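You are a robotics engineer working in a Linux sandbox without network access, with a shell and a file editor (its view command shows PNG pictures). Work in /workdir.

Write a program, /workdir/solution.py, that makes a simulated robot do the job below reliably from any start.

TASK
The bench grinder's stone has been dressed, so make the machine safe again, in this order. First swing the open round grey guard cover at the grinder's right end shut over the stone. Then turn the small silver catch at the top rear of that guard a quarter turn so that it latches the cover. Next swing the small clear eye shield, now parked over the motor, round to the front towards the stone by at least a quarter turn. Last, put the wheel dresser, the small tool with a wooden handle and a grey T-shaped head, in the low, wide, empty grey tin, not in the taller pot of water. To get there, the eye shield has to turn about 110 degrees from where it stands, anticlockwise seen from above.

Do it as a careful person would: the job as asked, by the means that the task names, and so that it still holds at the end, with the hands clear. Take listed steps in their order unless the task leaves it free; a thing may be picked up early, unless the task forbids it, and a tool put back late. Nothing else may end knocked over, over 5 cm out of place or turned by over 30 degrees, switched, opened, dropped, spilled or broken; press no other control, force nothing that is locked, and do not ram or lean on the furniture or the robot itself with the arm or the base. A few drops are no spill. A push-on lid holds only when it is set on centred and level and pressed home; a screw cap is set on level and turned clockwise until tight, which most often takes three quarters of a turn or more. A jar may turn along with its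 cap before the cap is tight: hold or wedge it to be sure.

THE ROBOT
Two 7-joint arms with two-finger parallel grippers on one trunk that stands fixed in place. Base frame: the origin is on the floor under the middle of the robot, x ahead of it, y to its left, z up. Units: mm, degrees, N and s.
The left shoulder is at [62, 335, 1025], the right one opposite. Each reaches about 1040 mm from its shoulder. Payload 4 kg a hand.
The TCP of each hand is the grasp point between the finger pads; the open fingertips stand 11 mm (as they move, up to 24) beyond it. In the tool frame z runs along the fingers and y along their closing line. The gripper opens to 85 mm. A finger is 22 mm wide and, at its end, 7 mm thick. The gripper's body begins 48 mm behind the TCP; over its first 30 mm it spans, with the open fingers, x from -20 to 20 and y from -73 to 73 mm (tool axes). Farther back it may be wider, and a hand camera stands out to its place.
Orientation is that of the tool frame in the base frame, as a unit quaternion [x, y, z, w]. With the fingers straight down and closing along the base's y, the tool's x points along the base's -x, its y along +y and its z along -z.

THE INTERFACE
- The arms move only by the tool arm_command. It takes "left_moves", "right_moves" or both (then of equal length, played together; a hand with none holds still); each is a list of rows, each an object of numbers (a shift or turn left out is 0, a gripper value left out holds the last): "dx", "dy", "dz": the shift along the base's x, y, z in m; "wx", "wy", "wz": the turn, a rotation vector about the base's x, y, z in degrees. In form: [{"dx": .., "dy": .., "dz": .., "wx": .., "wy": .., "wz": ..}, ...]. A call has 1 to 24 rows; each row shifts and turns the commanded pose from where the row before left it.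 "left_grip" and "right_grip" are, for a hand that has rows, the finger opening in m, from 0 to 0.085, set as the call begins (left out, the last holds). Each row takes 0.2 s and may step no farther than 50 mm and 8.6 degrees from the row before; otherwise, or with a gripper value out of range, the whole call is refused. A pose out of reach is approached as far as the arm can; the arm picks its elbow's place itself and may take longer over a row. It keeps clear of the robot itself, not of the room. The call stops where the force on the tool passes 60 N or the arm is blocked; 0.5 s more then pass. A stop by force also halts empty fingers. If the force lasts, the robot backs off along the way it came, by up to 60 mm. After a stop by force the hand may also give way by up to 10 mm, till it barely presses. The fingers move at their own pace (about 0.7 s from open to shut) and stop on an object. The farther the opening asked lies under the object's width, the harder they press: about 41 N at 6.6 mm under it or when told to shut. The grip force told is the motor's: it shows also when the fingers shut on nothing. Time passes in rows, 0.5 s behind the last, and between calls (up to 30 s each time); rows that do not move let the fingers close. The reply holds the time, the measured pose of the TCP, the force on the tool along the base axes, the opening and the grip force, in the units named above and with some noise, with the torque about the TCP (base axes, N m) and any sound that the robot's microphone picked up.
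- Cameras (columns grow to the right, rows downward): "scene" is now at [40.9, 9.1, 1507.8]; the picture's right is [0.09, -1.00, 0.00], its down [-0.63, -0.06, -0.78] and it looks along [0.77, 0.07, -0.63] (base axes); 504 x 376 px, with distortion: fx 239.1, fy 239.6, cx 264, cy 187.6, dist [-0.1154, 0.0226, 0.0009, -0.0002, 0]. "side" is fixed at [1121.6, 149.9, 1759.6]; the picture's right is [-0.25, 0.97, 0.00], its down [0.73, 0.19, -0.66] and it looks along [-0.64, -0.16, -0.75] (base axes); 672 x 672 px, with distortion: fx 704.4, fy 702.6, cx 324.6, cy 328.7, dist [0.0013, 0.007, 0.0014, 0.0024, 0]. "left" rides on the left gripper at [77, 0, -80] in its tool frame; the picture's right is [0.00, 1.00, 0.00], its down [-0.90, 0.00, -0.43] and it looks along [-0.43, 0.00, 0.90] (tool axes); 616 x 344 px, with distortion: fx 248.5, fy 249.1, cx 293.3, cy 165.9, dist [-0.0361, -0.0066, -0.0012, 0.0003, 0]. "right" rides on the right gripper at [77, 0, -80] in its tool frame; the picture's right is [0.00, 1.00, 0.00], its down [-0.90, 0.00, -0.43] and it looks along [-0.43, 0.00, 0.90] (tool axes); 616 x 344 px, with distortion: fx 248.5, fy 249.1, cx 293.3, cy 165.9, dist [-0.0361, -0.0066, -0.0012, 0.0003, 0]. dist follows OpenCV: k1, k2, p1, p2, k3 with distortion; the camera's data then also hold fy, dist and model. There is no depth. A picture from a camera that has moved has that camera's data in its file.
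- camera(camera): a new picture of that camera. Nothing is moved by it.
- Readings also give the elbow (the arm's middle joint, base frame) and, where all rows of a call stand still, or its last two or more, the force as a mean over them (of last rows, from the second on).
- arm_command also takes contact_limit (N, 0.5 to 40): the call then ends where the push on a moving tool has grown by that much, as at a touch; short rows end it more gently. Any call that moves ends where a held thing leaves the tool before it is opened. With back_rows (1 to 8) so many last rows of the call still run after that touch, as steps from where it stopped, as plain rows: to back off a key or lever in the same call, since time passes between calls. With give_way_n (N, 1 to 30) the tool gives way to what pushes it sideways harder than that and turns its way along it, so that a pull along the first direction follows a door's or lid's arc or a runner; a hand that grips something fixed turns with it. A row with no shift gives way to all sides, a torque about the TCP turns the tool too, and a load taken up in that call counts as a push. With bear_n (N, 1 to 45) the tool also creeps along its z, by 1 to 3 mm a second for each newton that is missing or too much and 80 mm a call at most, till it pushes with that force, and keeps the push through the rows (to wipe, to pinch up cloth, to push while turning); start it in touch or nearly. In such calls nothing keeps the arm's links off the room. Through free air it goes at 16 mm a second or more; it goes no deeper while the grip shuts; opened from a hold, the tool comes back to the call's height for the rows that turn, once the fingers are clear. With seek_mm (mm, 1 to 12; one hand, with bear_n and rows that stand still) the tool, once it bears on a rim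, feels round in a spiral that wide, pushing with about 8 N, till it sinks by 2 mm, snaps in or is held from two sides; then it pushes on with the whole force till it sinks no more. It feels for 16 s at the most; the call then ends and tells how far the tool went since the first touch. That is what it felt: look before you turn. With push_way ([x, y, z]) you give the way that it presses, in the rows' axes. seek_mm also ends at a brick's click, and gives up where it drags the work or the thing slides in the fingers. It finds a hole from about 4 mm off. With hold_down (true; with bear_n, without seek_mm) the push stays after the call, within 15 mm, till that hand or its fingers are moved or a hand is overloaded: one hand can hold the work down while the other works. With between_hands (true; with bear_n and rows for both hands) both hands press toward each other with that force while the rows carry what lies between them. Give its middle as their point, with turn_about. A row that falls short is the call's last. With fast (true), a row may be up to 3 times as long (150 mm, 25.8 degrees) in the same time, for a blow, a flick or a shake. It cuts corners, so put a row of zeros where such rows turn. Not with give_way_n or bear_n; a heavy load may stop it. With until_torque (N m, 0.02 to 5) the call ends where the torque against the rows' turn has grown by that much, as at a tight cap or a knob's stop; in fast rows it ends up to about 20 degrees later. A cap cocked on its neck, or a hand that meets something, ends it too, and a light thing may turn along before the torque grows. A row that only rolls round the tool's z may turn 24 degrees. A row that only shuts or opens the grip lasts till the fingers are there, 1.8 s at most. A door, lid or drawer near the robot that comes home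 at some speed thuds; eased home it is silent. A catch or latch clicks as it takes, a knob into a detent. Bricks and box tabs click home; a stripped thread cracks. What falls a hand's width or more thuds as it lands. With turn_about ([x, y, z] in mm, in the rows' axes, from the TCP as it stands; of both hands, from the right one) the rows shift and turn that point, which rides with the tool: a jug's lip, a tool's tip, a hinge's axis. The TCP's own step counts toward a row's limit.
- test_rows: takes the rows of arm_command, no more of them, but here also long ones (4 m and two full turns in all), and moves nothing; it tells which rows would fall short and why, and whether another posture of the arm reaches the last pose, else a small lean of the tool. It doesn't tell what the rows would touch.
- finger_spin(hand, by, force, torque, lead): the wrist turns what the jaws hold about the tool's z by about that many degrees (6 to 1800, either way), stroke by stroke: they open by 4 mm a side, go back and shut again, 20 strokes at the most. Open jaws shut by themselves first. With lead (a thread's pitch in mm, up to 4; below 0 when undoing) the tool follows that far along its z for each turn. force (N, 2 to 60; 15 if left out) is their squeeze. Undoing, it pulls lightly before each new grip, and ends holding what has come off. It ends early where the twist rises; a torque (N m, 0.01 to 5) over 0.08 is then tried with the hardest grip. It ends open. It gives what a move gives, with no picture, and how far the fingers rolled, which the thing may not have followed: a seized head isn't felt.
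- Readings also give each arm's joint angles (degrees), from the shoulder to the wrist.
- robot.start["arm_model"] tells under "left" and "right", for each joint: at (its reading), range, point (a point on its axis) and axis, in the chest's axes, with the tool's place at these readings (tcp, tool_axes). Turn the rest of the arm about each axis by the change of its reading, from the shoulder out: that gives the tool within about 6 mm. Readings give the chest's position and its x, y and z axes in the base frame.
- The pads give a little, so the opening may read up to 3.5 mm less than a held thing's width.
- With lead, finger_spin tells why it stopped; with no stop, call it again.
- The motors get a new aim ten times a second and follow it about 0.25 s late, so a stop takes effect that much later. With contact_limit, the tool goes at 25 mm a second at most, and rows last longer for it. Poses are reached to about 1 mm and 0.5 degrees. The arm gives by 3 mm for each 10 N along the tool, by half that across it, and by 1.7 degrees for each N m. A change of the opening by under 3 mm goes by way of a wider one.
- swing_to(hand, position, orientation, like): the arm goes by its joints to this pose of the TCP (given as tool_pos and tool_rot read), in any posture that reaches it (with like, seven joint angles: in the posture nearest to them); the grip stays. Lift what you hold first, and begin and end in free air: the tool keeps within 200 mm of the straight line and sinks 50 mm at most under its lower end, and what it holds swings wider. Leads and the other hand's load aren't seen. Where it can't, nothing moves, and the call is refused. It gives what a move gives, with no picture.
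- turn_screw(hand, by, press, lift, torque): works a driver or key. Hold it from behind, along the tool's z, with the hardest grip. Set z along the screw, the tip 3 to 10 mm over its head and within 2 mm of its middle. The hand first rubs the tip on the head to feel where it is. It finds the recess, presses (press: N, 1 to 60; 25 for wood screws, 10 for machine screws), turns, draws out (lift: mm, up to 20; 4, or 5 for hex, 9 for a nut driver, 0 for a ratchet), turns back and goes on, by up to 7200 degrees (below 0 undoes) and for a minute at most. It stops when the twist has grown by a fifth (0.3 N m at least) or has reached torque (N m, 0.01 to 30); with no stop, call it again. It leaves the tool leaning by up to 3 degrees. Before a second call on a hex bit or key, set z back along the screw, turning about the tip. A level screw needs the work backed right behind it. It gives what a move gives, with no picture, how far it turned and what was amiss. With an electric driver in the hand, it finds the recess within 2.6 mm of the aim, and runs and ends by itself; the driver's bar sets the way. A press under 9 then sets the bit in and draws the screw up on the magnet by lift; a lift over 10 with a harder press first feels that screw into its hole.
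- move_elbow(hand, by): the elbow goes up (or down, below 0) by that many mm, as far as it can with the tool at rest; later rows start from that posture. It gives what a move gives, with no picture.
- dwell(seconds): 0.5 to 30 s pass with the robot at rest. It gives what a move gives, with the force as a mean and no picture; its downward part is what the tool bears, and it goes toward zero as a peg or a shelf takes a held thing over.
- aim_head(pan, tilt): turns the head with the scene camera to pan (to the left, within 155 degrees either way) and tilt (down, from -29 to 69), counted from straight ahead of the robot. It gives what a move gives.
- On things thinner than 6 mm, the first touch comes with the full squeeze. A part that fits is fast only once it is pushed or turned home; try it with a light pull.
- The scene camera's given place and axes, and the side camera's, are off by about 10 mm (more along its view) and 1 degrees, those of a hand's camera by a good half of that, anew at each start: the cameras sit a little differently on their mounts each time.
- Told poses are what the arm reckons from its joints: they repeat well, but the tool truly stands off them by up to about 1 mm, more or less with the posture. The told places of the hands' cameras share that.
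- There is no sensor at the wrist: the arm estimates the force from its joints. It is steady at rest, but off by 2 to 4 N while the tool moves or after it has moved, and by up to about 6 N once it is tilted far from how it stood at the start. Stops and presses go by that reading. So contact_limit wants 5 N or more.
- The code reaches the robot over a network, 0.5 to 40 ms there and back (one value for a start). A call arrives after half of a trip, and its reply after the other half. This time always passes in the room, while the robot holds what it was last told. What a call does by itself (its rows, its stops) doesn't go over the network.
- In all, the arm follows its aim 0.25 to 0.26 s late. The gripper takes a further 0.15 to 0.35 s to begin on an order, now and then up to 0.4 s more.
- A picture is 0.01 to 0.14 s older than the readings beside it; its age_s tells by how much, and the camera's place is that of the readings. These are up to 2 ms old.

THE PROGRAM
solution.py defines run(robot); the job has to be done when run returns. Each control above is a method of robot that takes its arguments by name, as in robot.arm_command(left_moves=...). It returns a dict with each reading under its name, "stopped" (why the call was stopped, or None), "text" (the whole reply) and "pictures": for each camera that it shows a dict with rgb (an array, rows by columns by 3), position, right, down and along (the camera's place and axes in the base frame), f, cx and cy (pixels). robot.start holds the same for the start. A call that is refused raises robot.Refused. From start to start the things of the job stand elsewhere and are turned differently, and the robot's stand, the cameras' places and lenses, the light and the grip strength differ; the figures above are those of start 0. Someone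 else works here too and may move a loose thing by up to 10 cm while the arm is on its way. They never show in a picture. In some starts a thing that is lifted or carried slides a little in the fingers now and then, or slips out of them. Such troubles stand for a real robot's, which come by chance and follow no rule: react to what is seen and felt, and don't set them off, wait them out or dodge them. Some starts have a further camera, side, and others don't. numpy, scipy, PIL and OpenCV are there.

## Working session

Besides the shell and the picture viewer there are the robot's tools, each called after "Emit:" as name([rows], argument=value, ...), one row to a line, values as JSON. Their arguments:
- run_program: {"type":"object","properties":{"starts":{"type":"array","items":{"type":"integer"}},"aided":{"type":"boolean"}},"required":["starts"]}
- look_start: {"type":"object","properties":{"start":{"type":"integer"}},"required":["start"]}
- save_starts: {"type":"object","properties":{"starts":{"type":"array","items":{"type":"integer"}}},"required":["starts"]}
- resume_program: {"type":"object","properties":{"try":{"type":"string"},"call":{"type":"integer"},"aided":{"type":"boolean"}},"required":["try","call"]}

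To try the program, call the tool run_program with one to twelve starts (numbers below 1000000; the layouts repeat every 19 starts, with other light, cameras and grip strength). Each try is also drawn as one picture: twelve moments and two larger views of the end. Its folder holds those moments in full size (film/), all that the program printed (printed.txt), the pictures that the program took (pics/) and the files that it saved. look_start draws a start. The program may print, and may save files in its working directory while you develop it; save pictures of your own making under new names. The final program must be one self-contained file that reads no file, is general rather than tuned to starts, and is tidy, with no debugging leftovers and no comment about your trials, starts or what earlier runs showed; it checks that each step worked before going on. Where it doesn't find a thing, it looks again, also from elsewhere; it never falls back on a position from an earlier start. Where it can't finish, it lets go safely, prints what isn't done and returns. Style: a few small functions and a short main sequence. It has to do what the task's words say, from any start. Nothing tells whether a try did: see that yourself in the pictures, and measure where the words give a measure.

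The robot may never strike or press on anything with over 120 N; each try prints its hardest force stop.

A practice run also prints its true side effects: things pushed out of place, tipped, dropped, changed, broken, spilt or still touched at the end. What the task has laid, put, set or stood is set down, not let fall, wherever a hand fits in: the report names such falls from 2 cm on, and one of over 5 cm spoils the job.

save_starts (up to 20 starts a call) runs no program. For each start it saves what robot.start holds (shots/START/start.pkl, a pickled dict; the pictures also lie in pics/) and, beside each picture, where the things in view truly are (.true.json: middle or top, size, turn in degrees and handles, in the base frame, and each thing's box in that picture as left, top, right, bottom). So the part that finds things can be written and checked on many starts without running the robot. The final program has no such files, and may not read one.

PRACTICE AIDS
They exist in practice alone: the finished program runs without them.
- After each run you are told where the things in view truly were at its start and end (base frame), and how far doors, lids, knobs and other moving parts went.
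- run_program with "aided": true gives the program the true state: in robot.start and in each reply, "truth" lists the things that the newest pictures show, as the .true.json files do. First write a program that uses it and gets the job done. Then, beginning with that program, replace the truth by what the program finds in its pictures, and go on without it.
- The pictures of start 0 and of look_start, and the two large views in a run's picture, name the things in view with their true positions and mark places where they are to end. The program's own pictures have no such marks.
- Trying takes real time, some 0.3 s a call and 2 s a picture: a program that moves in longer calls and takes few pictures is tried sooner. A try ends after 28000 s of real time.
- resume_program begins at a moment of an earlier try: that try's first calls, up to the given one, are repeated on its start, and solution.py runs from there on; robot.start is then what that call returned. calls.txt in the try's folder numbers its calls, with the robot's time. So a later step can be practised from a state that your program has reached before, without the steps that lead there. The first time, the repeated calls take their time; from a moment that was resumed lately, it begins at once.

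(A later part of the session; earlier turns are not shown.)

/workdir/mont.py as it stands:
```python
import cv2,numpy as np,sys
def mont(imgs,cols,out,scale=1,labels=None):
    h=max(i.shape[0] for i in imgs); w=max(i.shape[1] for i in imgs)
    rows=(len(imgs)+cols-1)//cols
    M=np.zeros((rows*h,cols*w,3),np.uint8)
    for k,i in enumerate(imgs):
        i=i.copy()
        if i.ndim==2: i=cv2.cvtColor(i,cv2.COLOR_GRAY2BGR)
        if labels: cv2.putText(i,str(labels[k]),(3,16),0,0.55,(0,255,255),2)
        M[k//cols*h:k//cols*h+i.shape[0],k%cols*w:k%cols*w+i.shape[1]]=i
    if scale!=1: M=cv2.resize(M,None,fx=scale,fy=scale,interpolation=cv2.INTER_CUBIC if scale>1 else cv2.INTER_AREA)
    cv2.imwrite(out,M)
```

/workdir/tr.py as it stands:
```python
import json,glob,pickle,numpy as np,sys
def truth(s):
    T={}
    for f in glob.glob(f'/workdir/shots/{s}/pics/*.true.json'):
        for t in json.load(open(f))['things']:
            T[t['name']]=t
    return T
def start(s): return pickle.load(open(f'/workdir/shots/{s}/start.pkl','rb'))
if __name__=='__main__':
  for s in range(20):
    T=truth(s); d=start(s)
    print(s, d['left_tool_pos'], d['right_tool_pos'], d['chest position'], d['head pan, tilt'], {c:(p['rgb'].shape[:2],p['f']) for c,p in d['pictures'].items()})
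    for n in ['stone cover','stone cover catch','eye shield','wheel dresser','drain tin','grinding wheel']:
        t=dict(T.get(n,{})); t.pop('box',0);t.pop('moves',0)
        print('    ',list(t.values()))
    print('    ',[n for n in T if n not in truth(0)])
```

```bash
cd /workdir && cat mk.sh && cat src/a_base.py src/b_hand.py src/c_eyes.py
```

```text
cd /workdir; cat src/a_base.py src/b_hand.py src/c_eyes.py src/c_models.py src/d_steps.py src/dev.py > solution.py; python -c "import solution"
import contextlib
import itertools

import cv2
import numpy as np
from scipy.optimize import least_squares
from scipy.spatial import cKDTree
from scipy.spatial.transform import Rotation

X, Y, Z = np.eye(3)
TIP = 24


class Failed(Exception):
    """A step could not be done."""


def unit(v):
    return np.asarray(v, float) / np.linalg.norm(v, axis=-1, keepdims=True)


def pose(at=(0, 0, 0), z=Z, x=X):
    """The 4 x 4 frame at a point with this z axis, and its x axis as near to x as can be."""
    z = unit(z)
    y = unit(np.cross(z, x))
    return np.vstack([np.column_stack([np.cross(y, z), y, z, at]), [0, 0, 0, 1]])


def turn(axis, degrees, about=(0, 0, 0)):
    frame = np.eye(4)
    frame[:3, :3] = Rotation.from_rotvec(np.multiply(axis, degrees), degrees=True).as_matrix()
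    frame[:3, 3] = about - frame[:3, :3] @ about
    return frame


def apply(frame, points):
    return np.asarray(points, float) @ frame[:3, :3].T + frame[:3, 3]


def difference(a, b):
    """The shift and the rotation vector that lead from frame a to frame b."""
    return b[:3, 3] - a[:3, 3], Rotation.from_matrix(b[:3, :3] @ a[:3, :3].T).as_rotvec(degrees=True)


def subdivide(path, mm, degrees):
    fine = [path[0]]
    for a, b in zip(path, path[1:]):
        shift, spin = difference(a, b)
        n = int(max(np.linalg.norm(shift) / mm, np.linalg.norm(spin) / degrees)) + 1
        fine += [pose(shift * k / n) @ turn(spin, k / n, a[:3, 3]) @ a for k in range(1, n + 1)]
    return fine


class Arm:
    """One arm's kinematics."""

    def __init__(self, start, side):
        model = start["arm_model"][side]
        chest = pose(start["chest position"], start["chest axes"][2], start["chest axes"][0])
        self.zero = np.array(model["at"])
        self.low, self.high = np.array(model["range"]).T
        self.points = apply(chest, model["point"])
        self.axes = unit(model["axis"]) @ chest[:3, :3].T
        self.tool = chest @ pose(model["tcp"], model["tool_axes"][2], model["tool_axes"][0])
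        self.shoulder, elbow, wrist = self.points[[1, 3, 5]]
        self.wrist = apply(np.linalg.inv(self.tool), wrist)
        self.length = np.linalg.norm(elbow - self.shoulder) + np.linalg.norm(wrist - elbow)

    def forward(self, angles):
        """The tool's frame, and the joints' points and axes."""
        turns = Rotation.from_rotvec(self.axes * (angles - self.zero)[:, None], degrees=True).as_matrix()
        frame, points, axes = np.eye(4), [], []
        for point, axis, rotation in zip(self.points, self.axes, turns):
            points.append(apply(frame, point))
            axes.append(frame[:3, :3] @ axis)
            frame[:3, :3] = frame[:3, :3] @ rotation
            frame[:3, 3] = points[-1] - frame[:3, :3] @ point
        return frame @ self.tool, np.array(points), np.array(axes)

    def inverse(self, goal, angles, free=1):
        """Joint angles near the given ones that reach goal (limits aside), or None."""
        for _ in range(40):
            tool, points, axes = self.forward(angles)
            shift, spin = difference(tool, goal)
            error = np.r_[shift / 300, np.radians(spin)]
            if np.linalg.norm(error) < 2e-3:
                return angles
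            jacobian = np.c_[np.cross(axes, tool[:3, 3] - points) / 300, axes].T * free
            step = np.degrees(jacobian.T @ np.linalg.solve(jacobian @ jacobian.T + 1e-3 * np.eye(6), error))
            angles = angles + step * min(1, 25 / abs(step).max())
            angles[3] = max(angles[3], 5)
        return None

    def spans(self, goal, spare=5):
        return np.linalg.norm(apply(goal, self.wrist) - self.shoulder) < self.length - spare

    def tracks(self, path):
        """Joint tracks along the path, elbow up, that keep inside the joints' ranges."""
        out = apply(path[0], self.wrist) - self.shoulder
        heading = np.degrees(np.arctan2(out[1], out[0])) * self.axes[0, 2]
        for swivel in (0, -30, 30, -60, 60):
            seed = np.array([heading, 20, swivel, 70, 0, 60, 0])
            track = [self.inverse(path[0], seed, free=np.arange(7) != 2)]
            for goal in subdivide(path, 80, 20)[1:]:
                track.append(None if track[-1] is None else self.inverse(goal, track[-1]))
            if track[-1] is None:
                continue
            flipped = np.array(track) * [1, 1, 1, 1, 1, -1, 1] + [0, 0, 0, 0, 180, 0, 180]
            for option in (np.array(track), flipped):
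                option = option - 360 * np.round(option[0] / 360)
                if np.all((option > self.low + 4) & (option < self.high - 4)):
                    yield option

    def overhead(self, goal, height):
        """The frame raised to this height, mainly by lifting the arm about its shoulder, so that it stays in reach."""
        if goal[2, 3] >= height:
            return goal
        out = goal[:3, 3] - self.shoulder
        sines = np.minimum(np.array([out[2], height - self.shoulder[2]]) / np.linalg.norm(out), 1)
        lifted = turn(unit(np.cross(out, Z)), min(30, np.degrees(np.ptp(np.arcsin(sines)))), self.shoulder) @ goal
        return pose((height - lifted[2, 3]) * Z) @ lifted


MARGIN = 6
GRIPPER = np.array([(0, side * y, z, radius) for side in (-1, 1)
                    for y, z, radius in ((18, 12, 11), (28, -12, 14), (38, -42, 18), (42, -68, 20))]
                   + [(0, 0, -62, 22), (77, 0, -90, 30), (60, -25, -160, 28), (60, 25, -160, 28)])


def gripper_balls(tool):
    return np.c_[apply(tool, GRIPPER[:, :3]), GRIPPER[:, 3]]


def clearance(balls, pillars):
    """The least gap between balls (x, y, z, radius) and pillars that stand on the bench (x, y, top)."""
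    offset = balls[:, None, :3] - pillars
    offset[..., 2] = np.maximum(offset[..., 2], 0)
    return np.min(np.linalg.norm(offset, axis=2) - balls[:, 3:], initial=np.inf)


class Hand:
    """One hand's moves. A path is a list of tool frames."""

    def __init__(self, robot, side, eyes):
        self.robot, self.side, self.eyes, self.reply = robot, side, eyes, robot.start
        self.arm = Arm(robot.start, side)
        self.aim = self.tool
        self.height = min(robot.start[f"{s}_tool_pos"][2] for s in ("left", "right"))
        self.other, self.parked, self.pillars = None, False, np.empty((0, 3))

    def read(self, name):
        return np.array(self.reply[f"{self.side}_{name}"])

    @property
    def tool(self):
        axes = Rotation.from_quat(self.read("tool_rot")).as_matrix()
        return pose(self.read("tool_pos"), axes[:, 2], axes[:, 0])

    def rows(self, path):
        steps = [difference(a, b) for a, b in zip(path, path[1:])]
        names = "dx", "dy", "dz", "wx", "wy", "wz"
        return {f"{self.side}_moves": [dict(zip(names, np.r_[shift / 1000, spin].tolist())) for shift, spin in steps]}

    def feel(self, *path, mm=40, degrees=8, **options):
        """Follow the path in straight lines, and tell whether a touch ended it."""
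        fine = subdivide([self.aim, *path], mm, degrees)
        for first in range(0, len(fine) - 1, 24):
            self.reply = self.robot.arm_command(**self.rows(fine[first:first + 25]), **options)
            say(self, "move", path[-1])  # DEV
            if self.reply["stopped"]:
                self.aim = self.tool
                return True
        self.aim = self.tool if "out of reach" in self.reply["text"] else path[-1]
        return False

    def move(self, *path, **options):
        if self.feel(*path, **options):
            require("left the tool" in self.reply["stopped"], f"the {self.side} hand met something on its way")
            self.move(path[-1], **options)

    def grip(self, width):
        self.reply = self.robot.arm_command(**{f"{self.side}_moves": [{}], f"{self.side}_grip": width / 1000})
        say(self, "grip")  # DEV
        return self.read("gripper_width")

    def look(self, *path):
        """A picture from the path's end."""
        if path:
            self.move(*path)
        return self.eyes.look(self.side, self.read("gripper_width"))

    def clear(self, angles, fingers):
        """Whether the arm in this posture, with or without its fingers, keeps off the known obstacles."""
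        tool, points, _ = self.arm.forward(angles)
        links = np.linspace(points[[1, 3, 5]], [points[3], points[5], apply(tool, -115 * Z)], 10).reshape(-1, 3)
        balls = np.c_[links, np.tile([55, 55, 45], 10)]
        if fingers:
            balls = np.r_[balls, gripper_balls(tool)]
        return clearance(balls, self.pillars) > MARGIN

    def tracks(self, path, fingers=False):
        """The joint tracks that come down on the path from travelling height and follow it."""
        if all(self.arm.spans(goal) for goal in path):
            for track in self.arm.tracks([self.arm.overhead(path[0], self.height), *path]):
                if all(self.clear(angles, fingers) for angles in track):
                    yield track

    def can_follow(self, path):
        text = self.robot.test_rows(**self.rows([self.aim, *path]))["text"]
        if "would fall short" in text: log("  test", text)  # DEV
        return "would fall short" not in text

    def rise(self):
        if self.aim[2, 3] < self.height - 5:
            self.move(self.arm.overhead(self.aim, self.height))

    def swing(self, angles):
        """Go into this posture at travelling height, and tell whether that worked."""
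        self.rise()
        postures = np.linspace(self.read("joint angles"), angles, 9)[1:]
        way = [self.arm.overhead(self.arm.forward(posture)[0], self.height) for posture in postures]
        try:
            self.reply = self.robot.swing_to(hand=self.side, position=way[-1][:3, 3].tolist(), like=angles.tolist(),
                                             orientation=Rotation.from_matrix(way[-1][:3, :3]).as_quat().tolist())
        except self.robot.Refused:
            log("  refused", self.read("joint angles"), angles)  # DEV
            if not self.can_follow(way):
                return False
            self.move(*way)
            return True
        say(self, "swing %s" % np.round(angles).astype(int), way[-1])  # DEV
        self.aim = self.tool if self.reply["stopped"] else way[-1]
        if self.reply["stopped"]:
            raise Failed(f"the {self.side} arm met something on its way")
        return True

    def travel(self, path, fingers=False, parking=False):
        """Go high over the path's beginning, in a posture that can follow all of it; tell whether there is one."""
        now = self.read("joint angles")
        for track in sorted(self.tracks(path, fingers), key=lambda t: np.linalg.norm(t[0] - now) + 2 * abs(t[0][2]))[:3]:
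            if not parking:
                self.other.park()
            self.parked = False
            if self.swing(track[0]) and (parking or self.can_follow(path)):
                self.parked = parking
                return True
        return False

    def park(self):
        out = np.sign(self.arm.shoulder[1])
        rest = pose((*(self.arm.shoulder[:2] + (250, 280 * out)), self.height), -Z, (1, out, 0))
        if not self.parked and not self.travel([rest], parking=True):
            raise Failed(f"the {self.side} arm cannot get out of the way")


def reach(hands, paths, what):
    """Bring a hand over the first path that one of them can follow."""
    for hand, path in itertools.product(hands, paths):
        if hand.travel(path):
            log("reach", what, hand.side)  # DEV
            return hand, path
    raise Failed(f"{what} is out of reach")


CAMERA = pose((77, 0, -80), (-0.43, 0, 0.9), Y)


def viewpoint(eye, target, up=Z):
    """The tool frame whose camera looks from eye at target."""
    along = np.subtract(target, eye)
    return pose(eye, along, np.cross(along, up)) @ np.linalg.inv(CAMERA)


def nudge(change):
    """The frame of a shift and a rotation vector."""
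    return pose(change[:3]) @ turn(change[3:], 1)


class View:
    """A hand camera's picture. Its colours are the logarithms of lightness, red over green and green over blue."""

    def __init__(self, reply, side, opening, mounts):
        picture = self.picture = reply["pictures"][side]
        self.side, self.mounts = side, mounts
        self.told = pose(picture["position"], picture["along"], picture["right"])
        self.lens = np.array([[picture["f"], 0, picture["cx"]], [0, picture["fy"], picture["cy"]], [0, 0, 1]])
        logs = np.log(cv2.GaussianBlur(picture["rgb"].astype(np.float32), (0, 0), 0.8) + 8)
        self.colours = logs @ np.float32([[1 / 3, 1, 0], [1 / 3, -1, 1], [1 / 3, 0, -1]])
        self.free = np.ones(logs.shape[:2], np.uint8)
        half, tip = opening / 2, TIP - opening / 7
        pad = (half, tip), (half + 9, tip), (half + 16, -20), (half, -20)
        link = (half, tip - 33), (half + 20, tip - 33), (55 + half / 2, -55), (0.8 * half, -55)
        for sign, part in itertools.product((-1, 1), (pad, link)):
            finger = [(x, sign * y, z) for x in (-12, 12) for y, z in part]
            corners = self.project(apply(self.told @ np.linalg.inv(CAMERA), finger))
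            cv2.fillConvexPoly(self.free, cv2.convexHull(corners.astype(np.int32)), 0)
        self.colours[self.free == 0] = np.nan

    @property
    def frame(self):
        return self.told @ self.mounts[self.side]

    def project(self, points):
        local = apply(np.linalg.inv(self.frame), points)
        xy = local[..., :2] / np.maximum(local[..., 2:], 1e-3)
        k1, k2, p1, p2, k3 = self.picture["dist"]
        r = np.minimum(np.sum(xy ** 2, axis=-1, keepdims=True), 4)
        bent = xy * (1 + r * (k1 + r * (k2 + r * k3)) + 2 * np.clip(xy, -2, 2) @ [[p2], [p1]]) + r * (p2, p1)
        return bent * np.diag(self.lens)[:2] + self.lens[:2, 2]

    def sample(self, pixels):
        """The colours at a table of pixels; NaN outside the picture and on the fingers."""
        return cv2.remap(self.colours, np.clip(pixels, -9, 9999).astype(np.float32), None, cv2.INTER_LINEAR,
                         borderValue=(np.nan,) * 3)

    def features(self):
        """Rays in the camera's frame to the picture's landmarks, and their descriptors."""
        sift = cv2.SIFT_create(contrastThreshold=0.02, enable_precise_upscale=True)
        keys, descriptors = sift.detectAndCompute(cv2.cvtColor(self.picture["rgb"], cv2.COLOR_RGB2GRAY), self.free)
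        flat = cv2.undistortPoints(np.array([[key.pt] for key in keys]), self.lens, np.array(self.picture["dist"]))[:, 0]
        return unit(np.c_[flat, np.ones(len(flat))]), descriptors


class Eyes:
    """The hands' cameras. Landmarks seen from several places tell how they truly sit on their mounts."""

    def __init__(self, robot):
        self.robot, self.mounts = robot, {side: np.eye(4) for side in SIDES}
        self.seen, self.matches, self.errors, self.landmarks = [], [], np.zeros(12), np.empty((0, 3))
        for side in SIDES:
            self.remember(View(robot.start, side, robot.start[f"{side}_gripper_width"], self.mounts))

    def look(self, side, opening):
        reply = self.robot.camera(camera=side)
        keep(side, reply, opening)  # DEV
        return View(reply, side, opening, self.mounts)

    def remember(self, view):
        rays, descriptors = view.features()
        for k, (earlier, its_rays, its_descriptors) in enumerate(self.seen):
            if np.linalg.norm(difference(earlier.told, view.told)[0]) > 30:
                self.matches += [((len(self.seen), k), (rays[a.queryIdx], its_rays[a.trainIdx]))
                                 for a, b in cv2.BFMatcher().knnMatch(descriptors, its_descriptors, k=2)
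                                 if a.distance < 0.75 * b.distance]
        self.seen.append((view, rays, descriptors))

    def learn(self, views):
        """Correct the mounts so that the rays to each landmark meet, and note where they do."""
        if len(self.seen) > 12:
            return
        for view in views:
            self.remember(view)
        pairs, rays = map(np.array, zip(*self.matches))

        def intersect(errors):
            self.mounts.update(zip(SIDES, map(nudge, errors.reshape(2, 6) * MOUNT_ERROR)))
            frames = np.array([view.frame for view, _, _ in self.seen])[pairs]
            a, b = np.einsum("nkij,nkj->kni", frames[..., :3, :3], rays)
            base, normal = frames[:, 1, :3, 3] - frames[:, 0, :3, 3], np.cross(a, b)
            misses = np.sum(base * normal, 1) / np.linalg.norm(np.c_[np.cross(base, a), np.cross(base, b)], axis=1)
            parallax = np.linalg.norm(normal, axis=1)
            depth = np.sum(np.cross(base, b) * normal, 1) / parallax ** 2
            return misses / RAY_ERROR, frames[:, 0, :3, 3] + depth[:, None] * a, (parallax > 0.12) & (depth > 100)

        for gate in (50, 14, 5, 2.5):
            good = abs(intersect(self.errors)[0]) < gate
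            self.errors = least_squares(lambda errors: np.r_[intersect(errors)[0][good], errors], self.errors,
                                        loss="soft_l1", f_scale=gate / 4).x
        _, points, sharp = intersect(self.errors)
        points = np.unique(points[good & sharp].round(), axis=0)
        self.landmarks = points[cKDTree(points).query(points, 4)[0][:, 3] < 25]
        log("learn", len(self.seen), good.sum(), self.errors.reshape(2, 6)[0] * MOUNT_ERROR)  # DEV


SIDES = "right", "left"
MOUNT_ERROR = 5, 5, 7, 0.6, 0.6, 0.6
RAY_ERROR = 1 / 800
```

```bash
cd /workdir && cat src/c_models.py
```

```text
def circle(radius, n=48):
    angles = np.arange(n) * 2 * np.pi / n
    return radius * np.c_[np.cos(angles), np.sin(angles), np.zeros(n)]


def grid(*axes):
    return np.stack(np.meshgrid(*axes), -1).reshape(-1, len(axes)).astype(float)


def within(values, low, high):
    """1 between the bounds and 0 outside, with soft edges."""
    return np.clip(0.5 + np.minimum(values - low, high - values) / 5, 0, 1)


def placed(frames, points):
    return points @ frames[:, :3, :3].transpose(0, 2, 1) + frames[:, None, :3, 3]


def pattern(points, hues):
    """A matcher for a thing with these hues at these points. For each frame it gives the match and the share in view."""
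    def match(view, frames):
        seen = view.sample(view.project(placed(frames, points)))[..., 1:]
        shown = ~np.isnan(seen)
        a, b = (np.where(shown, c, 0) for c in (seen, hues))
        a, b = (shown * (c - c.sum(1, keepdims=True) / (shown.sum(1, keepdims=True) + 1e-9)) for c in (a, b))
        return 2 * np.sum(a * b, (1, 2)) / np.sum(a * a + b * b + 1e-9, (1, 2)), shown.mean((1, 2))
    return match


def outline(*lines):
    """A matcher for a thing with edges along these lines of points."""
    starts, ends = np.concatenate([line[:-1] for line in lines]), np.concatenate([line[1:] for line in lines])

    def match(view, frames):
        a, b = view.project(placed(frames, starts)), view.project(placed(frames, ends))
        along = 1.5 * unit(b - a + 1e-9)
        across, along = (np.square(view.sample((a + b) / 2 + step) - view.sample((a + b) / 2 - step)) @ [1, 4, 4]
                         for step in (along[..., ::-1] * [1, -1], along))
        shown = ~np.isnan(across + along)
        return np.nansum((across - along) / (across + along + 0.007), 1) / (shown.sum(1) + 1e-9), shown.mean(1)
    return match


def rate(views, match, frames, share=1):
    """How well the views show the thing in each frame, up to 1; less if they show under that share of it."""
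    batches = np.array_split(np.array(frames), len(frames) // 2000 + 1)
    scores, shares = np.concatenate([[match(view, batch) for view in views] for batch in batches], 2).swapaxes(0, 1)
    return np.sum(scores * shares, 0) / np.maximum(shares.sum(0), share)


def locate(views, match, frames, freedoms, share=1):
    """The best of the frames, refined along the given ones of its own x, y, z, roll, pitch, yaw; and its rating."""
    best = frames[np.argmax(rate(views, match, frames, share))]
    moves = grid(*[(0, -1, 1) if k in freedoms else (0,) for k in range(6)])
    for size in (4, 2, 1, 0.5, 0.25):
        steps = np.array([nudge(size * move) for move in moves])
        for _ in range(8):
            scores = rate(views, match, best @ steps, share)
            best = best @ steps[np.argmax(scores)]
            if np.argmax(scores) == 0:
                break
    return best, scores.max()


def spread(origin, xs, ys, zs=(0,), yaws=(0,)):
    """Frames at all these places and headings in the origin's frame."""
    places = grid(xs, ys, zs, yaws)
    frames = np.tile(np.eye(4), (len(places), 1, 1))
    frames[:, :3, :3] = Rotation.from_euler("z", places[:, 3:], degrees=True).as_matrix()
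    frames[:, :3, 3] = places[:, :3]
    return origin @ frames


def label_pattern(radii, n):
    """The yellow paper ring on the stone's face, in the grinder's frame."""
    points = np.concatenate([circle(radius, n) for radius in radii])
    return pattern(points[:, [0, 2, 1]] + 13.5 * Y, np.outer(within(np.repeat(radii, n), 24, 39), (0.22, 0.45)))


def dresser_pattern(xs, ys):
    """Handle, brass ferrule, shank and head, in the dresser's frame, whose x points to the head."""
    x, y, _ = grid(xs, ys, [0]).T
    parts = (-71, 14, 9, (0.14, 0.15)), (14, 23, 7, (0.04, 0.3)), (23, 59, 4, (-0.04, -0.08)), (59, 71, 18, (-0.11, -0.08))
    z = sum(within(x, a, b) * np.sqrt(np.maximum(r * r - y * y, 0)) for a, b, r, _ in parts)
    return pattern(np.c_[x, y, z], sum(np.outer(within(x, a, b) * within(y, -r, r), hue) for a, b, r, hue in parts))


ROUGH_LABEL, LABEL = label_pattern((12, 32, 52), 10), label_pattern(np.arange(32, 50, 2), 48)
ROUGH_DRESSER = dresser_pattern((-85, -60, -35, -10, 17, 40, 63, 67), (-25, -14, 0, 14, 25))
DRESSER = dresser_pattern(np.r_[-84:12:5, 12:50:3, 50:80:1.5], range(-21, 22, 3))
TIN = outline(circle(60.5) + 62 * Z, circle(54) + 4 * Z)
POT = outline(circle(47) + 100 * Z)
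SHIELD_CORNERS = (-20.6, 20, 8), (-20.6, 51, 8), (21, 62, -8), (36.6, 51.7, -12), (19.8, -8, -7)
SHIELD = outline(*(np.linspace(a, b, 12) for a, b in zip(SHIELD_CORNERS, SHIELD_CORNERS[1:])))
```

```bash
cd /workdir && cat src/d_steps.py src/dev.py
```

```text
HINGE = np.array([94, 0, 0.])
CATCH = np.array([58, 0, 83.])
POST = np.array([-13, 63, 113.])
BENCH = pose((0, 0, -115))
TIN_RADIUS, TIN_HEIGHT = 60, 62
POT_RADIUS, POT_HEIGHT = 47, 100
HANDLE_RADIUS = 9
UPRIGHT, FLAT, ROUND = (0, 1, 2, 5), (0, 1, 5), (0, 1)


def look_from(hands, choices):
    """For each list of tool frames, a picture from the first one in reach."""
    views = []
    for frames in choices:
        for hand, frame in itertools.product(hands, frames):
            if hand.travel([frame]):
                views.append(hand.look(frame))
                break
    hands[0].eyes.learn(views)
    return views


def label_views(grinder, bearing, elevations):
    for elevation in np.radians(elevations):
        away = max(300, 190 / np.sin(elevation)) * np.array([0, -np.cos(elevation), np.sin(elevation)])
        yield grinder @ pose((0, 10, 20)) @ turn(Z, bearing) @ viewpoint(away, (0, 0, 0))


def find_grinder(hands):
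    """Spot the stone's label from the right, then measure it from three sides."""
    anywhere = spread(np.eye(4), range(250, 850, 8), range(-500, 650, 8), (920, 980, 1040), (-45, 0, 45))
    sides = (-40, (50, 40, 60, 30)), (-15, (62, 55, 47, 40, 30)), (8, (38, 30, 45, 55, 24))
    for places in (((420, -150), (330, -480)), ((400, 100), (480, -330), (400, -720))):
        views = look_from(hands, [[viewpoint((x, y, hands[0].height + 100), (620, y + 330, 900))] for x, y in places])
        grinder, score = max((locate([view], ROUGH_LABEL, anywhere, UPRIGHT) for view in views), key=lambda found: found[1])
        check("rough", grinder, score)  # DEV
        if score > 0.65:
            grinder, _ = locate(views, ROUGH_LABEL, [grinder], UPRIGHT)
            check("rough2", grinder, _)  # DEV
            views = look_from(hands, [label_views(grinder, *side) for side in sides])
            grinder, _ = locate(views, ROUGH_LABEL, spread(grinder, *[range(-42, 43, 7)] * 3), UPRIGHT)
            grinder, score = locate(views, LABEL, [grinder], UPRIGHT, share=2)
            check("GRINDER", grinder, score)  # DEV
            if score > 0.65:
                return grinder
    raise Failed("the grinder's open stone is not to be seen")


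def cover_paths(grinder):
    tips = [apply(turn(Z, angle, HINGE), (-32, -14, 45)) for angle in (97, *range(85, -1, -5))]
    tips = [tips[0] + (0, -25, 70), *tips, (-32, 5, 45), (-32, -45, 65)]
    for tilt in (30, 45, 20, 10, 0, 60):
        yield [grinder @ pose(tip) @ turn(X, -tilt) @ pose(z=Y, x=Z) @ pose(-TIP * Z) for tip in tips]


def shut_cover(hands, grinder):
    """Push the cover round its hinge with the shut fingers till it bears on the guard."""
    hand, (*arc, home, away) = reach(hands, cover_paths(grinder), "the cover")
    hand.grip(0)
    hand.move(*arc)
    touched = hand.feel(home, mm=1.5, contact_limit=8)
    gap = -apply(np.linalg.inv(grinder) @ hand.tool, (11, 0, TIP))[1]
    log("COVER gap %.1f" % gap, touched)  # DEV
    hand.move(away)
    require(touched and gap < 5, "the cover does not bear on the guard")


def catch_paths(grinder):
    for flip in (0, 180):
        hold = grinder @ pose(CATCH - (TIP + 8) * Y, Y, np.cross(CATCH, Y)) @ turn(Z, flip)
        turned = hold @ turn(Z, 92)
        yield [hold @ pose(-25 * Z), hold, turned, turned @ pose(-30 * Z)]


def latch_catch(hands, grinder):
    """Pinch the catch's wing and turn it; it has gone along if it still lies flat between the pads."""
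    hand, (before, hold, turned, _) = reach(hands, catch_paths(grinder), "the catch")
    hand.grip(20)
    hand.move(before)
    if not hand.feel(hold, contact_limit=8) and hand.grip(0) > 1:
        hand.feel(turned, degrees=6, give_way_n=6)
    width, angle = hand.read("gripper_width"), np.linalg.norm(difference(hold, hand.tool)[1])
    log("CATCH", width, "%.1f" % angle)  # DEV
    hand.grip(20)
    hand.move(hand.aim @ pose(-30 * Z))
    require(1 < width < 5 and angle > 85, "the catch has not made its quarter turn")


def shield_paths(grinder):
    tips = [apply(turn(Z, angle, POST), (31, 100, 88)) for angle in range(-10, 111, 10)]
    tips = [tips[0] + 60 * Z, *tips, tips[-2], tips[-2] + 60 * Z, (-110, 70, 170)]
    for tilt in (15, 0, 30):
        yield [grinder @ pose(tip) @ turn(Y, -tilt) @ pose(z=-Z) @ pose(-TIP * Z) for tip in tips]


def swing_shield(hands, grinder):
    """Lower the shut fingers behind the shield, draw them round its post, and measure its angle from above."""
    hand, (over, behind, *arc, back, up, lookout) = reach(hands, shield_paths(grinder), "the eye shield")
    hand.grip(0)
    hand.move(over)
    blocked = hand.feel(behind, contact_limit=8) or hand.feel(*arc, back, contact_limit=15)
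    view = hand.look(pose(60 * Z) @ hand.aim if blocked else up, lookout)
    anyhow = spread(grinder @ pose(POST), range(-4, 5, 2), range(-4, 5, 2), yaws=range(130))
    shield, score = locate([view], SHIELD, anyhow, FLAT)
    log("SHIELD %.1f" % difference(grinder, shield)[1][2], "%.2f" % score)  # DEV
    require(score > 0.5 and difference(grinder, shield)[1][2] > 102, "the eye shield has not swung far enough")


def nearest(hands, point):
    return sorted(hands, key=lambda hand: np.linalg.norm(hand.arm.shoulder - point))


def look_down(hands, spot):
    """Two pictures of a spot on the bench from travelling height, as steep as can be."""
    for back, heading, hand in itertools.product(range(60, 500, 60), (0, 90, -90, 180), nearest(hands, spot - 150 * Y)[:1]):
        ahead = unit((spot - hand.arm.shoulder) * [1, 1, 0])
        eye = np.r_[spot[:2], hand.height + 60] - back * ahead
        path = [viewpoint(eye + side * np.cross(ahead, Z), spot, apply(turn(Z, heading), ahead)) for side in (-50, 50)]
        if hand.travel(path, fingers=True):
            log("down", hand.side, back, heading)  # DEV
            hand.grip(85)
            views = [hand.look(frame) for frame in path]
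            hand.eyes.learn(views)
            return views
    return []


def search(hands, grinder, spots):
    """Look down on these places of the bench in turn; give the pictures and a frame at the place."""
    for x, y in spots:
        place = grinder @ BENCH @ pose((x, y, 0))
        views = look_down(hands, place[:3, 3])
        if views:
            yield views, place


def note_obstacles(hands, grinder, *more):
    body = grid(range(-105, 110, 30), range(-20, 340, 30), [92])
    shields = grid((-75, -45, -15), (25, 55, 85, 255, 285), [145])
    for hand in hands:
        hand.pillars = np.concatenate([apply(grinder, np.r_[body, shields]), *more])


def find_tin(hands, grinder):
    """The tin's frame and the pictures that show it. The tin and what stands round it are noted as obstacles."""
    for views, place in search(hands, grinder, ((300, -160), (200, -300), (400, -100), (300, -550))):
        around = spread(place, range(-240, 241, 3), range(-270, 271, 3))
        tin, score = locate(views, TIN, around, ROUND)
        check("TIN", tin, score)  # DEV
        if score > 0.54:
            pots = placed(around[rate(views, POT, around) > 0.5], circle(POT_RADIUS + 5, 24) + (POT_HEIGHT + 5) * Z)
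            tall = hands[0].eyes.landmarks[hands[0].eyes.landmarks[:, 2] > tin[2, 3] + 50]
            note_obstacles(hands, grinder, apply(tin, circle(TIN_RADIUS) + TIN_HEIGHT * Z), tall, *pots)
            return tin, views
    raise Failed("the tin is not to be seen")


def lies_in(tin, views):
    inside = spread(tin, range(-24, 25, 8), range(-24, 25, 8), yaws=range(0, 360, 10)) @ leaning(44, 0)
    log("INSIDE %.2f" % locate(views, DRESSER, inside, FLAT)[1])  # DEV
    return bool(views) and locate(views, DRESSER, inside, FLAT)[1] > 0.62


def find_dresser(hands, grinder):
    for views, place in search(hands, grinder, ((50, -380), (280, -220), (80, -650), (350, -500), (400, -50))):
        around = spread(place, range(-240, 241, 8), range(-360, 361, 8), [HANDLE_RADIUS], range(0, 360, 12))
        guesses = around[np.argsort(rate(views, ROUGH_DRESSER, around))[-100:]]
        found = locate(views, DRESSER, guesses, FLAT)
        reversed_ = locate(views, DRESSER, [found[0] @ turn(Z, 180, -25 * X)], FLAT)
        dresser, score = max(found, reversed_, key=lambda option: option[1])
        check("DRESSER", dresser, score)  # DEV
        if score > 0.72:
            return dresser
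    raise Failed("the dresser is not to be seen")


def grasps():
    """Tool frames in the dresser's frame that keep the fingertips off the bench, each with its cost."""
    for flip, pitch, roll in itertools.product((-1, 1), range(-30, 31, 10), (0, -8, 8)):
        beyond = HANDLE_RADIUS - 2 - 11 * abs(np.sin(np.radians(pitch))) - 18 * abs(np.sin(np.radians(roll)))
        if beyond > 1:
            grasp = pose(-8 * X) @ turn(X, roll) @ turn(Y, pitch) @ pose(z=-Z, x=flip * X) @ pose((beyond - TIP) * Z)
            yield (pitch / 15) ** 2 + abs(roll) / 4 + 3 * (flip > 0), grasp


def leaning(out, roll):
    """The dresser in the tin's frame, with its head on the floor this far out and its handle on the rim opposite."""
    head = np.array([out, 0, 11 + 15 * abs(np.sin(np.radians(roll)))])
    run, rise = out + TIN_RADIUS, TIN_HEIGHT - head[2]
    slope = np.degrees(np.arctan2(rise, run) + np.arcsin(HANDLE_RADIUS / np.hypot(run, rise)))
    return pose(head) @ turn(Y, slope) @ turn(X, roll) @ pose(-71 * X)


def tin_rests(tin):
    return [((44 - out) / 5 + (roll / 12) ** 2, tin @ turn(Z, heading) @ leaning(out, roll))
            for heading, out, roll in grid(range(0, 360, 15), (44, 28, 12), (0, -15, 15, -30, 30))]


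def relay_rests(grinder, taker):
    """Frames of the dresser on the bench where the cover stood, ready for the other hand."""
    spot = apply(grinder @ BENCH, (30, -200, HANDLE_RADIUS))
    return [(abs(angle) / 15, pose(spot, Z, taker.arm.shoulder - spot) @ turn(Z, angle)) for angle in range(-90, 91, 15)]


def descent(hand, tool, *heights):
    """A path down to the tool frame from these heights, plumb if the arm is long enough."""
    if hand.arm.spans(pose(heights[0] * Z) @ tool, 20):
        return [pose(height * Z) @ tool for height in (*heights, 0)]
    return [hand.arm.overhead(tool, tool[2, 3] + height) for height in (*heights, 0)]


def has_room(hand, path):
    return clearance(gripper_balls(path[-1]), hand.pillars) > MARGIN and next(hand.tracks(path, True), None) is not None


def ranked(hand, grasp, rests):
    """The rests in reach with this grasp and their costs; fingers down and camera up are best."""
    tools = [(cost, rest, rest @ grasp) for cost, rest in rests]
    return sorted(((cost + 3 * (tool[2, 2] - tool[2, 0]), rest) for cost, rest, tool in tools if hand.arm.spans(tool, 10)),
                  key=lambda option: option[0])


def ways_to_take(hands, dresser, rests):
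    """The hands and grasps that can pick the dresser up and lay it in one of the rests, the best first."""
    options = [(a + b + 0.5 * hand.parked, hand, k, grasp, rest) for hand in hands for k, (a, grasp) in enumerate(grasps())
               if hand.arm.spans(dresser @ grasp) for b, rest in ranked(hand, grasp, rests)]
    open_ways = {}
    for _, hand, k, grasp, rest in sorted(options, key=lambda option: option[0]):
        if (hand, k) not in open_ways:
            open_ways[hand, k] = has_room(hand, descent(hand, dresser @ grasp, 100))
        if open_ways[hand, k] and has_room(hand, descent(hand, rest @ grasp, 110, 65)):
            open_ways[hand, k] = False
            log("WAY", hand.side, "%.1f" % _, "z", grasp[:3, 2] * 100, "flip", grasp[0, 0] > 0)  # DEV
            yield hand, grasp


def holds(hand):
    return 10 < hand.read("gripper_width") < 24 and hand.read("grasp_force") > 5


def pick_up(hand, dresser, grasp):
    """Come down on the handle, making sure on the way that it is still there; give the grasp as it has turned out."""
    hand.grip(85)
    view = hand.look(descent(hand, dresser @ grasp, 100)[0])
    seen, score = locate([view], DRESSER, [dresser], FLAT, share=0.6)
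    check("HOVER", seen, score)  # DEV
    require(score > 0.6 and close(seen, dresser, 15, 8), "the dresser is not where it was seen")
    hover, tool = descent(hand, seen @ grasp, 100)
    hand.grip(40)
    view = hand.look(pose(25 * Z) @ tool)
    again, score = locate([view], DRESSER, [seen], FLAT, share=0.4)
    check("LOW", again, score)  # DEV
    require(score > 0.55 and close(again, seen, 8, 8), "the dresser is not where it was seen")
    if hand.feel(tool, contact_limit=7):
        require(hand.tool[2, 3] < tool[2, 3] + 6, "something lies under the fingers")
        hand.move(pose(3 * Z) @ hand.tool)
    hand.grip(0)
    if not holds(hand):
        hand.grip(40)
    view = hand.look(pose(25 * Z) @ tool, hover)
    require(holds(hand), "the dresser has not come up with the fingers")
    held, score = locate([view], DRESSER, [hand.tool @ np.linalg.inv(grasp)], ROUND, share=0.3)
    check("HELD", held, score)  # DEV
    along = (np.linalg.inv(held) @ hand.tool)[0, 3] - grasp[0, 3]
    return pose(along * X) @ grasp if score > 0.5 else grasp


def lay_down(hand, grasp, rests, tin=None):
    """Lower the dresser into the best rest till it touches, and let go; with a tin, only if that is seen round it."""
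    paths = (descent(hand, rest @ grasp, 110, 65) for _, rest in ranked(hand, grasp, rests))
    path = next((path for path in paths if has_room(hand, path) and hand.travel(path, fingers=True)), None)
    require(path, "the place for the dresser is out of reach")
    over, near, tool = path
    hand.move(over)
    hand.look()  # DEV
    require(holds(hand), "the dresser has slipped out of the fingers")
    hand.feel(near, tool, pose(-6 * Z) @ tool, mm=4, contact_limit=7)
    require(hand.tool[2, 3] < tool[2, 3] + 20, "the dresser has come down on something else")
    if tin is not None:
        seen, score = locate([hand.look()], TIN, spread(tin, range(-12, 13, 2), range(-12, 13, 2)), ROUND, share=0.2)
        check("RIM", seen, score)  # DEV
        require(score > 0.42, "the tin is not where it was seen")
    hand.grip(36)
    hand.move(hand.aim @ pose(-22 * Z), over, mm=20)


def carry(hands, dresser, rests, tin=None):
    """Move the dresser to one of the rests, or else put it back; tell whether a hand can do that at all."""
    for hand, grasp in ways_to_take(hands, dresser, rests):
        if hand.travel(descent(hand, dresser @ grasp, 100), fingers=True):
            try:
                grasp = pick_up(hand, dresser, grasp)
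                lay_down(hand, grasp, rests, tin)
            finally:
                if holds(hand):
                    lay_down(hand, grasp, [(0, dresser)])
            return True
    return False


def stow_dresser(hands, grinder):
    """Lay the dresser in the tin, by way of the bench if the hand that reaches it does not reach the tin."""
    tin, views = find_tin(hands, grinder)
    if lies_in(tin, views):
        return
    dresser = find_dresser(hands, grinder)
    if not carry(hands, dresser, tin_rests(tin), tin):
        require(carry(hands, dresser, relay_rests(grinder, nearest(hands, tin[:3, 3])[0])), "the dresser is out of reach")
        require(carry(hands, find_dresser(hands, grinder), tin_rests(tin), tin), "the tin is out of reach")
    require(lies_in(tin, look_down(hands, tin[:3, 3])), "the dresser is not seen in the tin")


def require(condition, trouble):
    if not condition:
        raise Failed(trouble)


def close(a, b, mm, degrees):
    return np.all(np.linalg.norm(difference(a, b), axis=1) < (mm, degrees))


def persist(step, attempts, *arguments):
    for _ in range(attempts - 1):
        with contextlib.suppress(Failed):
            return step(*arguments)
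    return step(*arguments)


def withdraw(hand):
    """Set down whatever the hand still holds, and lift it clear."""
    with contextlib.suppress(Failed, hand.robot.Refused):
        if holds(hand):
            hand.feel(pose(-400 * Z) @ hand.aim, contact_limit=7)
            hand.grip(40)
        hand.rise()


STEPS = (("shut the guard cover", shut_cover, 3), ("latch the catch", latch_catch, 3),
         ("swing the eye shield", swing_shield, 3), ("put the dresser in the tin", stow_dresser, 6))


def run(robot):
    begin(robot)  # DEV
    eyes = Eyes(robot)
    hands = [Hand(robot, side, eyes) for side in SIDES]
    hands[1].other, hands[0].other = hands
    left_to_do = [name for name, _, _ in STEPS]
    try:
        grinder = persist(find_grinder, 2, hands)
        note_obstacles(hands, grinder)
        for name, step, attempts in STEPS:
            persist(step, attempts, hands, grinder)
            left_to_do.remove(name)
    except (Failed, robot.Refused) as trouble:
        print(f"Stopped: {trouble}. Not done: {', '.join(left_to_do)}.")
    for hand in hands:
        withdraw(hand)
    finish()  # DEV


import json
np.set_printoptions(precision=1, suppress=True, linewidth=200)
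DEVG=[np.eye(4)]; DEVT={}; DEVF=[]
def log(*a):
    with open('log.txt','a') as f: print(*a,file=f)
def say(hand,tag,goal=None):
    L=hand.reply;h=hand.side
    e=''
    if goal is not None:
        a,b=difference(hand.tool,goal); e='err %.1f %.1f'%(np.linalg.norm(a),np.linalg.norm(b))
    snd=[l for l in L['text'].split('\n') if not any(l.startswith(k) for k in ('time','left_','right_','chest','head','stops so','stopped')) and 'joints allow' not in l]
    tr=[t.get('now') for n in ('stone cover','stone cover catch','eye shield') for t in L.get('truth',[]) if t['name']==n]
    log(' ',h[0],tag,L['time'],apply(np.linalg.inv(DEVG[0]),hand.tool[:3,3]),e,'F',L[h+'_force'],'w',L[h+'_gripper_width'],L[h+'_grasp_force'],'q',np.round(L[h+'_joint angles']).astype(int),L['stopped'] or '',snd or '',tr or '')
def things(rep): return {t['name']:t for t in rep.get('truth',[])}
def true_grinder(rep):
    T=things(rep); ax=-unit(T['grinding wheel']['axis'] if 'grinding wheel' in T else T['stone cover catch']['axis'])
    return pose(T['stone cover']['pivot'],Z,np.cross(ax,Z))@pose((-94,0,0))
def keep(cam,r,w):
    DEVT.update(things(r))
    with open('truth.jsonl','a') as f: f.write(json.dumps([cam,{t['name']:t for t in r.get('truth',[]) if t['name'] in ('wheel dresser','drain tin','quench pot','eye shield','stone cover','stone cover catch')},float(w)])+'\n')
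    log('  look',cam,r.get('time'),[(t['centre'],t['yaw'],t['tilt']) for t in r.get('truth',[]) if t['name'] in('wheel dresser','drain tin')])
def begin(robot):
    DEVT.clear(); DEVF.clear(); DEVT.update(things(robot.start))
    if 'stone cover' in DEVT: DEVG[0]=true_grinder(robot.start)
def check(tag,F,score):
    e=''
    if tag in('rough','rough2','GRINDER'):
        if DEVT: e=np.concatenate(difference(np.eye(4),np.linalg.inv(DEVG[0])@F))[[0,1,2,5]]
        else: DEVG[0]=F
    elif tag in('TIN','RIM'):
        if 'drain tin' in DEVT: e=F[:2,3]-DEVT['drain tin']['centre'][:2]
    elif 'wheel dresser' in DEVT:
        t=DEVT['wheel dresser']; e=np.concatenate(difference(np.eye(4),np.linalg.inv(pose(t['centre'])@turn(Z,t['yaw'])@turn(Y,t['tilt']))@F))
    log(tag,'%.2f'%score,'at',F[:3,3],'%.1f'%np.degrees(np.arctan2(F[1,0],F[0,0])),'err',e)
def _init(self,why): Exception.__init__(self,why); log('FAILED',why); DEVF.append(why)
Failed.__init__=_init
def finish(): print('retries:',DEVF)
```

```bash
cd /workdir && grep -v "^  " runs/010_start15/log.txt | cut -c1-110 | sed -n 14,60p; grep -n "stopped\|thud\|refused\|test" runs/010_start19/log.txt runs/010_start25/log.txt | cut -c1-260; cat off.py dry.py
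```

```text
TIN 0.88 at [787.2 -38.3 859.5] -0.3 err [-0.8  1.7]
INSIDE 0.47
down right 60 0
learn 11 3236 [ 0.1  0.5 -0.5 -0.   0.4 -0.2]
DRESSER 0.93 at [ 559.6 -354.   868.5] -173.0 err [-0.9 -2.  -0.5  0.   0.   0. ]
WAY right -3.0 z [-17.4   0.  -98.5] flip False
HOVER 0.90 at [ 561.  -354.5  868.5] -173.2 err [-2.1 -1.2 -0.5  0.   0.  -0.2]
LOW 0.83 at [ 560.1 -355.4  868.5] -173.2 err [-1.1 -0.5 -0.5  0.   0.  -0.2]
FAILED the dresser has not come up with the fingers
down right 60 0
learn 13 4980 [ 0.3  0.7 -0.5 -0.   0.3 -0.2]
TIN 0.89 at [787.4 -38.8 859.5] -0.3 err [-0.6  1.2]
INSIDE 0.47
down right 60 0
DRESSER 0.92 at [ 558.6 -358.   868.5] -176.8 err [-0.7 -2.  -0.5  0.   0.   0.2]
WAY right -3.0 z [-17.4   0.  -98.5] flip False
HOVER 0.90 at [ 559.4 -358.7  868.5] -176.8 err [-1.5 -1.2 -0.5  0.   0.   0.2]
LOW 0.24 at [ 586.  -356.2  868.5] -146.8 err [ -0.6 -52.3  -0.5   0.    0.   40.2]
FAILED the dresser is not where it was seen
down right 60 0
TIN 0.88 at [787.4 -38.6 859.5] -0.3 err [-0.6  1.4]
INSIDE 0.47
down right 60 0
DRESSER 0.93 at [ 580.5 -408.7  868.5] 173.0 err [-0.2 -2.4 -0.5  0.   0.   0. ]
WAY right -3.0 z [-17.4   0.  -98.5] flip False
HOVER 0.88 at [ 581.9 -409.8  868.5] 173.0 err [-1.7 -1.4 -0.5  0.   0.   0. ]
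LOW 0.80 at [ 580.8 -410.   868.5] 172.8 err [-0.7 -1.1 -0.5  0.   0.  -0.2]
HELD 0.71 at [ 580.8 -409.6  969. ] 173.0 err [-0.7 -0.5 -0.  -0.1 -0.1 -0. ]
down right 60 0
DRESSER 0.90 at [ 498.5 -128.1  868.5] -154.5 err [-2.2 -1.1 -0.5  0.   0.   0.5]
FAILED the tin is out of reach
down right 60 0
TIN 0.89 at [787.4 -38.6 859.5] -0.3 err [-0.6  1.4]
INSIDE 0.47
down right 60 0
DRESSER 0.90 at [ 498.1 -128.2  868.5] -154.8 err [-1.8 -1.2 -0.5  0.   0.   0.2]
WAY right -3.0 z [-17.4   0.  -98.5] flip False
HOVER 0.90 at [ 498.8 -128.4  868.5] -154.8 err [-2.3 -0.7 -0.5  0.   0.   0.2]
LOW 0.86 at [ 497.9 -128.9  868.5] -154.8 err [-1.3 -0.7 -0.5  0.   0.   0.2]
HELD 0.80 at [ 496.7 -128.9  968.9] -154.8 err [-1.1 -0.7 -0.1 -0.1  0.   0.2]
down right 60 0
DRESSER 0.89 at [ 498.1 -128.   868.5] -154.5 err [-1.8 -1.3 -0.5  0.   0.   0.5]
FAILED the tin is out of reach
down right 60 0
TIN 0.88 at [787.9 -38.6 859.5] -0.3 err [-0.1  1.4]
INSIDE 0.47
down right 60 0
runs/010_start19/log.txt:29:  r move 47.5 [-33.3 -26.8  57. ] err 9.8 0.2 F [0.3, -1.6, 0.8] w 0.0 14.2 q [  2  23  -9 114 -72  60 129] stopped in row 10 (right hand): the force on the tool changed by as much as was asked; the commanded pose now lies on the ro
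runs/010_start19/log.txt:33:  refused [-11.2   4.7  -5.6 112.5 -74.9  80.8 131.4] [ -4.   31.6   0.  103.   86.9 -99.4  22.6]
runs/010_start19/log.txt:93:  r swing [ 14  37   0  44 -12  50  20] 133.2 [ 112.2 -254.5  262.3] err 282.0 102.7 F [3.0, 1.1, -0.1] w 0.0 18.7 q [ 10  20   0  49   0  94 -80] stopped (right hand): the held thing left the tool; the commanded pose is now the mea
runs/010_start19/log.txt:135:  r move 189.2 [ 369.7 -106.3  -46.2] err 7.7 0.1 F [1.3, -0.7, 1.9] w 17.6 23.4 q [14 57 -1 44 -9 50 19] stopped in row 7 (right hand): the force on the tool changed by as much as was asked; the commanded pose now lies on the row'
runs/010_start25/log.txt:29:  r move 51.8 [-32.7 -27.9  52.6] err 8.7 0.3 F [1.3, -1.1, 0.4] w 0.0 16.5 q [ 26  51  -5  70 -82  53 114] stopped in row 11 (right hand): the force on the tool changed by as much as was asked; the commanded pose now lies on the ro
runs/010_start25/log.txt:33:  refused [ 19.6  35.1  -6.6  73.8 -84.1  58.8 113.9] [  31.9   56.1   30.    54.7 -124.3   85.4  169.1]
runs/010_start25/log.txt:94:  l move 139.3 [  57.4 -273.2   16.7] err 219.1 18.1 F [-0.8, 1.0, 0.0] w 0.0 20.0 q [ 22  54  -1  32 -13  86 133] stopped in row 1 (left hand): the held thing left the tool; the commanded pose is now the measured one  [-0.0, -0.0, 
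runs/010_start25/log.txt:134:  refused [ 19.5  37.6  -2.9  29.8 -14.   88.  136.9] [  8.3  49.7   0.   27.3 -10.4  44.6  24.9]
"""offline loader: exec the sources and load a run's pictures"""
import json,glob,re,sys,builtins,time,os
for f in ('a_base','b_hand','c_eyes','c_models','d_steps','dev'):
    if os.path.exists(f'/workdir/src/{f}.py'): exec(compile(open(f'/workdir/src/{f}.py').read(),f,'exec'))
print=builtins.print
from mont import mont
import tr
def reply(f,w):
    side=f[:-4].split('_')[-1]
    p=json.load(open(f[:-4]+'.json')); p['rgb']=cv2.imread(f)[:,:,::-1].copy()
    return side,{'pictures':{side:p},side+'_gripper_width':w}
class Run:
    def __init__(s,d):
        s.d=d; s.n=int(d.split('start')[-1])
        s.start=tr.start(s.n%19); s.start['pictures']={c:reply(f'{d}/pics/000_{c}.png',85)[1]['pictures'][c] for c in SIDES}
        s.files=[f for f in sorted(glob.glob(d+'/pics/*.png')) if '/000_' not in f]
        L=[json.loads(l) for l in open(d+'/truth.jsonl')]
        s.truth=[l[1] for l in L]
        if len(L[0])>2: s.w=[l[2] for l in L]
        else:
            w={'r':85,'l':85,'s':0}; s.w=[]
            for l in open(d+'/log.txt'):
                m=re.match(r'  ([rl]) .* w ([-\d.]+) ',l)
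                if m: w[m[1]]=float(m[2])
                if l.startswith('  look'): s.w.append(w[l[7]])
        T={}
        for t in s.truth[::-1]: T.update(t)
        s.T=T; s.G=true_grinder({'truth':T.values()})
        s.eyes=Eyes(s)
    def view(s,k):
        side,r=reply(s.files[k],s.w[k]); v=View(r,side,s.w[k],s.eyes.mounts); v.truth=s.truth[k]; return v
def runs(p): return [d for d in sorted(glob.glob(f'/workdir/runs/{p}*'),key=lambda d:(d.split('/')[-1][:3],int(d.split('start')[-1])))]
def draw(v,*P):
    im=v.picture['rgb'][:,:,::-1].copy(); im[v.free==0,0]=160
    for p,c in zip(P,[(0,255,0),(0,0,255),(255,255,0),(255,0,255)]):
        for q in v.project(p): cv2.circle(im,tuple(np.clip(q*16,-9999,99999).astype(int)),8,c,-1,cv2.LINE_AA,4)
    return im
def err(F,T):
    a,b=difference(np.eye(4),np.linalg.inv(T)@F); return np.r_[a,b]
import pickle
def TD(t): return pose(t['centre'])@turn(Z,t['yaw'])@turn(Y,t['tilt'])
def cal(r):
    E=pickle.load(open('/workdir/cal.pkl','rb')); r.eyes.mounts.update(zip(SIDES,map(nudge,E[r.d].reshape(2,6)*MOUNT_ERROR))); return r
def replay(d):
    """calibrate as the run did; give the run with tags: {tag:[index of the last picture before it]}"""
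    global log
    log=lambda *a:None
    r=Run(d); k=0; done=0; r.tags={}
    E=pickle.load(open('/workdir/cal.pkl','rb'))
    for l in open(d+'/log.txt'):
        if l.startswith('  look'): k+=1
        elif l.startswith('learn') and d not in E:
            n=int(l.split()[1])-len(r.eyes.seen); r.eyes.learn([r.view(j) for j in range(k-n,k)])
        elif l[0].isupper(): r.tags.setdefault(l.split()[0],[]).append(k-1)
    if d not in E: E[d]=r.eyes.errors; pickle.dump(E,open('/workdir/cal.pkl','wb'))
    return cal(r)
from off import *
log=lambda *a:None
class R: pass
rng=np.random.default_rng(0)
for s in map(int,sys.argv[2:]):
  r=R(); r.start=tr.start(s); r.start['truth']=list(tr.truth(s).values())
  G=true_grinder(r.start); T=things(r.start)
  hands=[Hand(r,x,None) for x in SIDES]
  d=T['wheel dresser'];t=T['drain tin']
  for k in range(int(sys.argv[1])):
    D=pose(d['centre'])@turn(Z,d['yaw']);tin=pose(np.r_[t['centre'][:2],860]); t0=time.time()
    if k: D=pose(apply(turn(Z,rng.uniform(0,360)),95*X))@D@turn(Z,rng.uniform(-30,30))
    note_obstacles(hands,G,apply(tin,circle(60)+62*Z),apply(G,circle(52)+(266,-252,-10)),apply(G,[(280,10,80),(260,0,60),(300,30,70),(220,0,0),(490,-60,110),(480,-120,110),(500,0,110)]))
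    w=next(ways_to_take(hands,D,tin_rests(tin)),None); msg='direct'
    if w is None:
        rs=relay_rests(G,nearest(hands,tin[:3,3])[0]); w=next(ways_to_take(hands,D,rs),None); msg='NONE'
        if w:
            rest=next(x for _,x in ranked(*w,rs) if has_room(w[0],descent(w[0],x@w[1],110,65))); w2=next(ways_to_take(hands,rest,tin_rests(tin)),None)
            msg='relay '+str(w2 and (w2[0].side,w2[1][:3,2]*100))
    print(s,k,apply(np.linalg.inv(G),D[:3,3])[:2],msg,w and (w[0].side,w[1][:3,2]*100,w[1][0,0]>0),'%.1fs'%(time.time()-t0))
```

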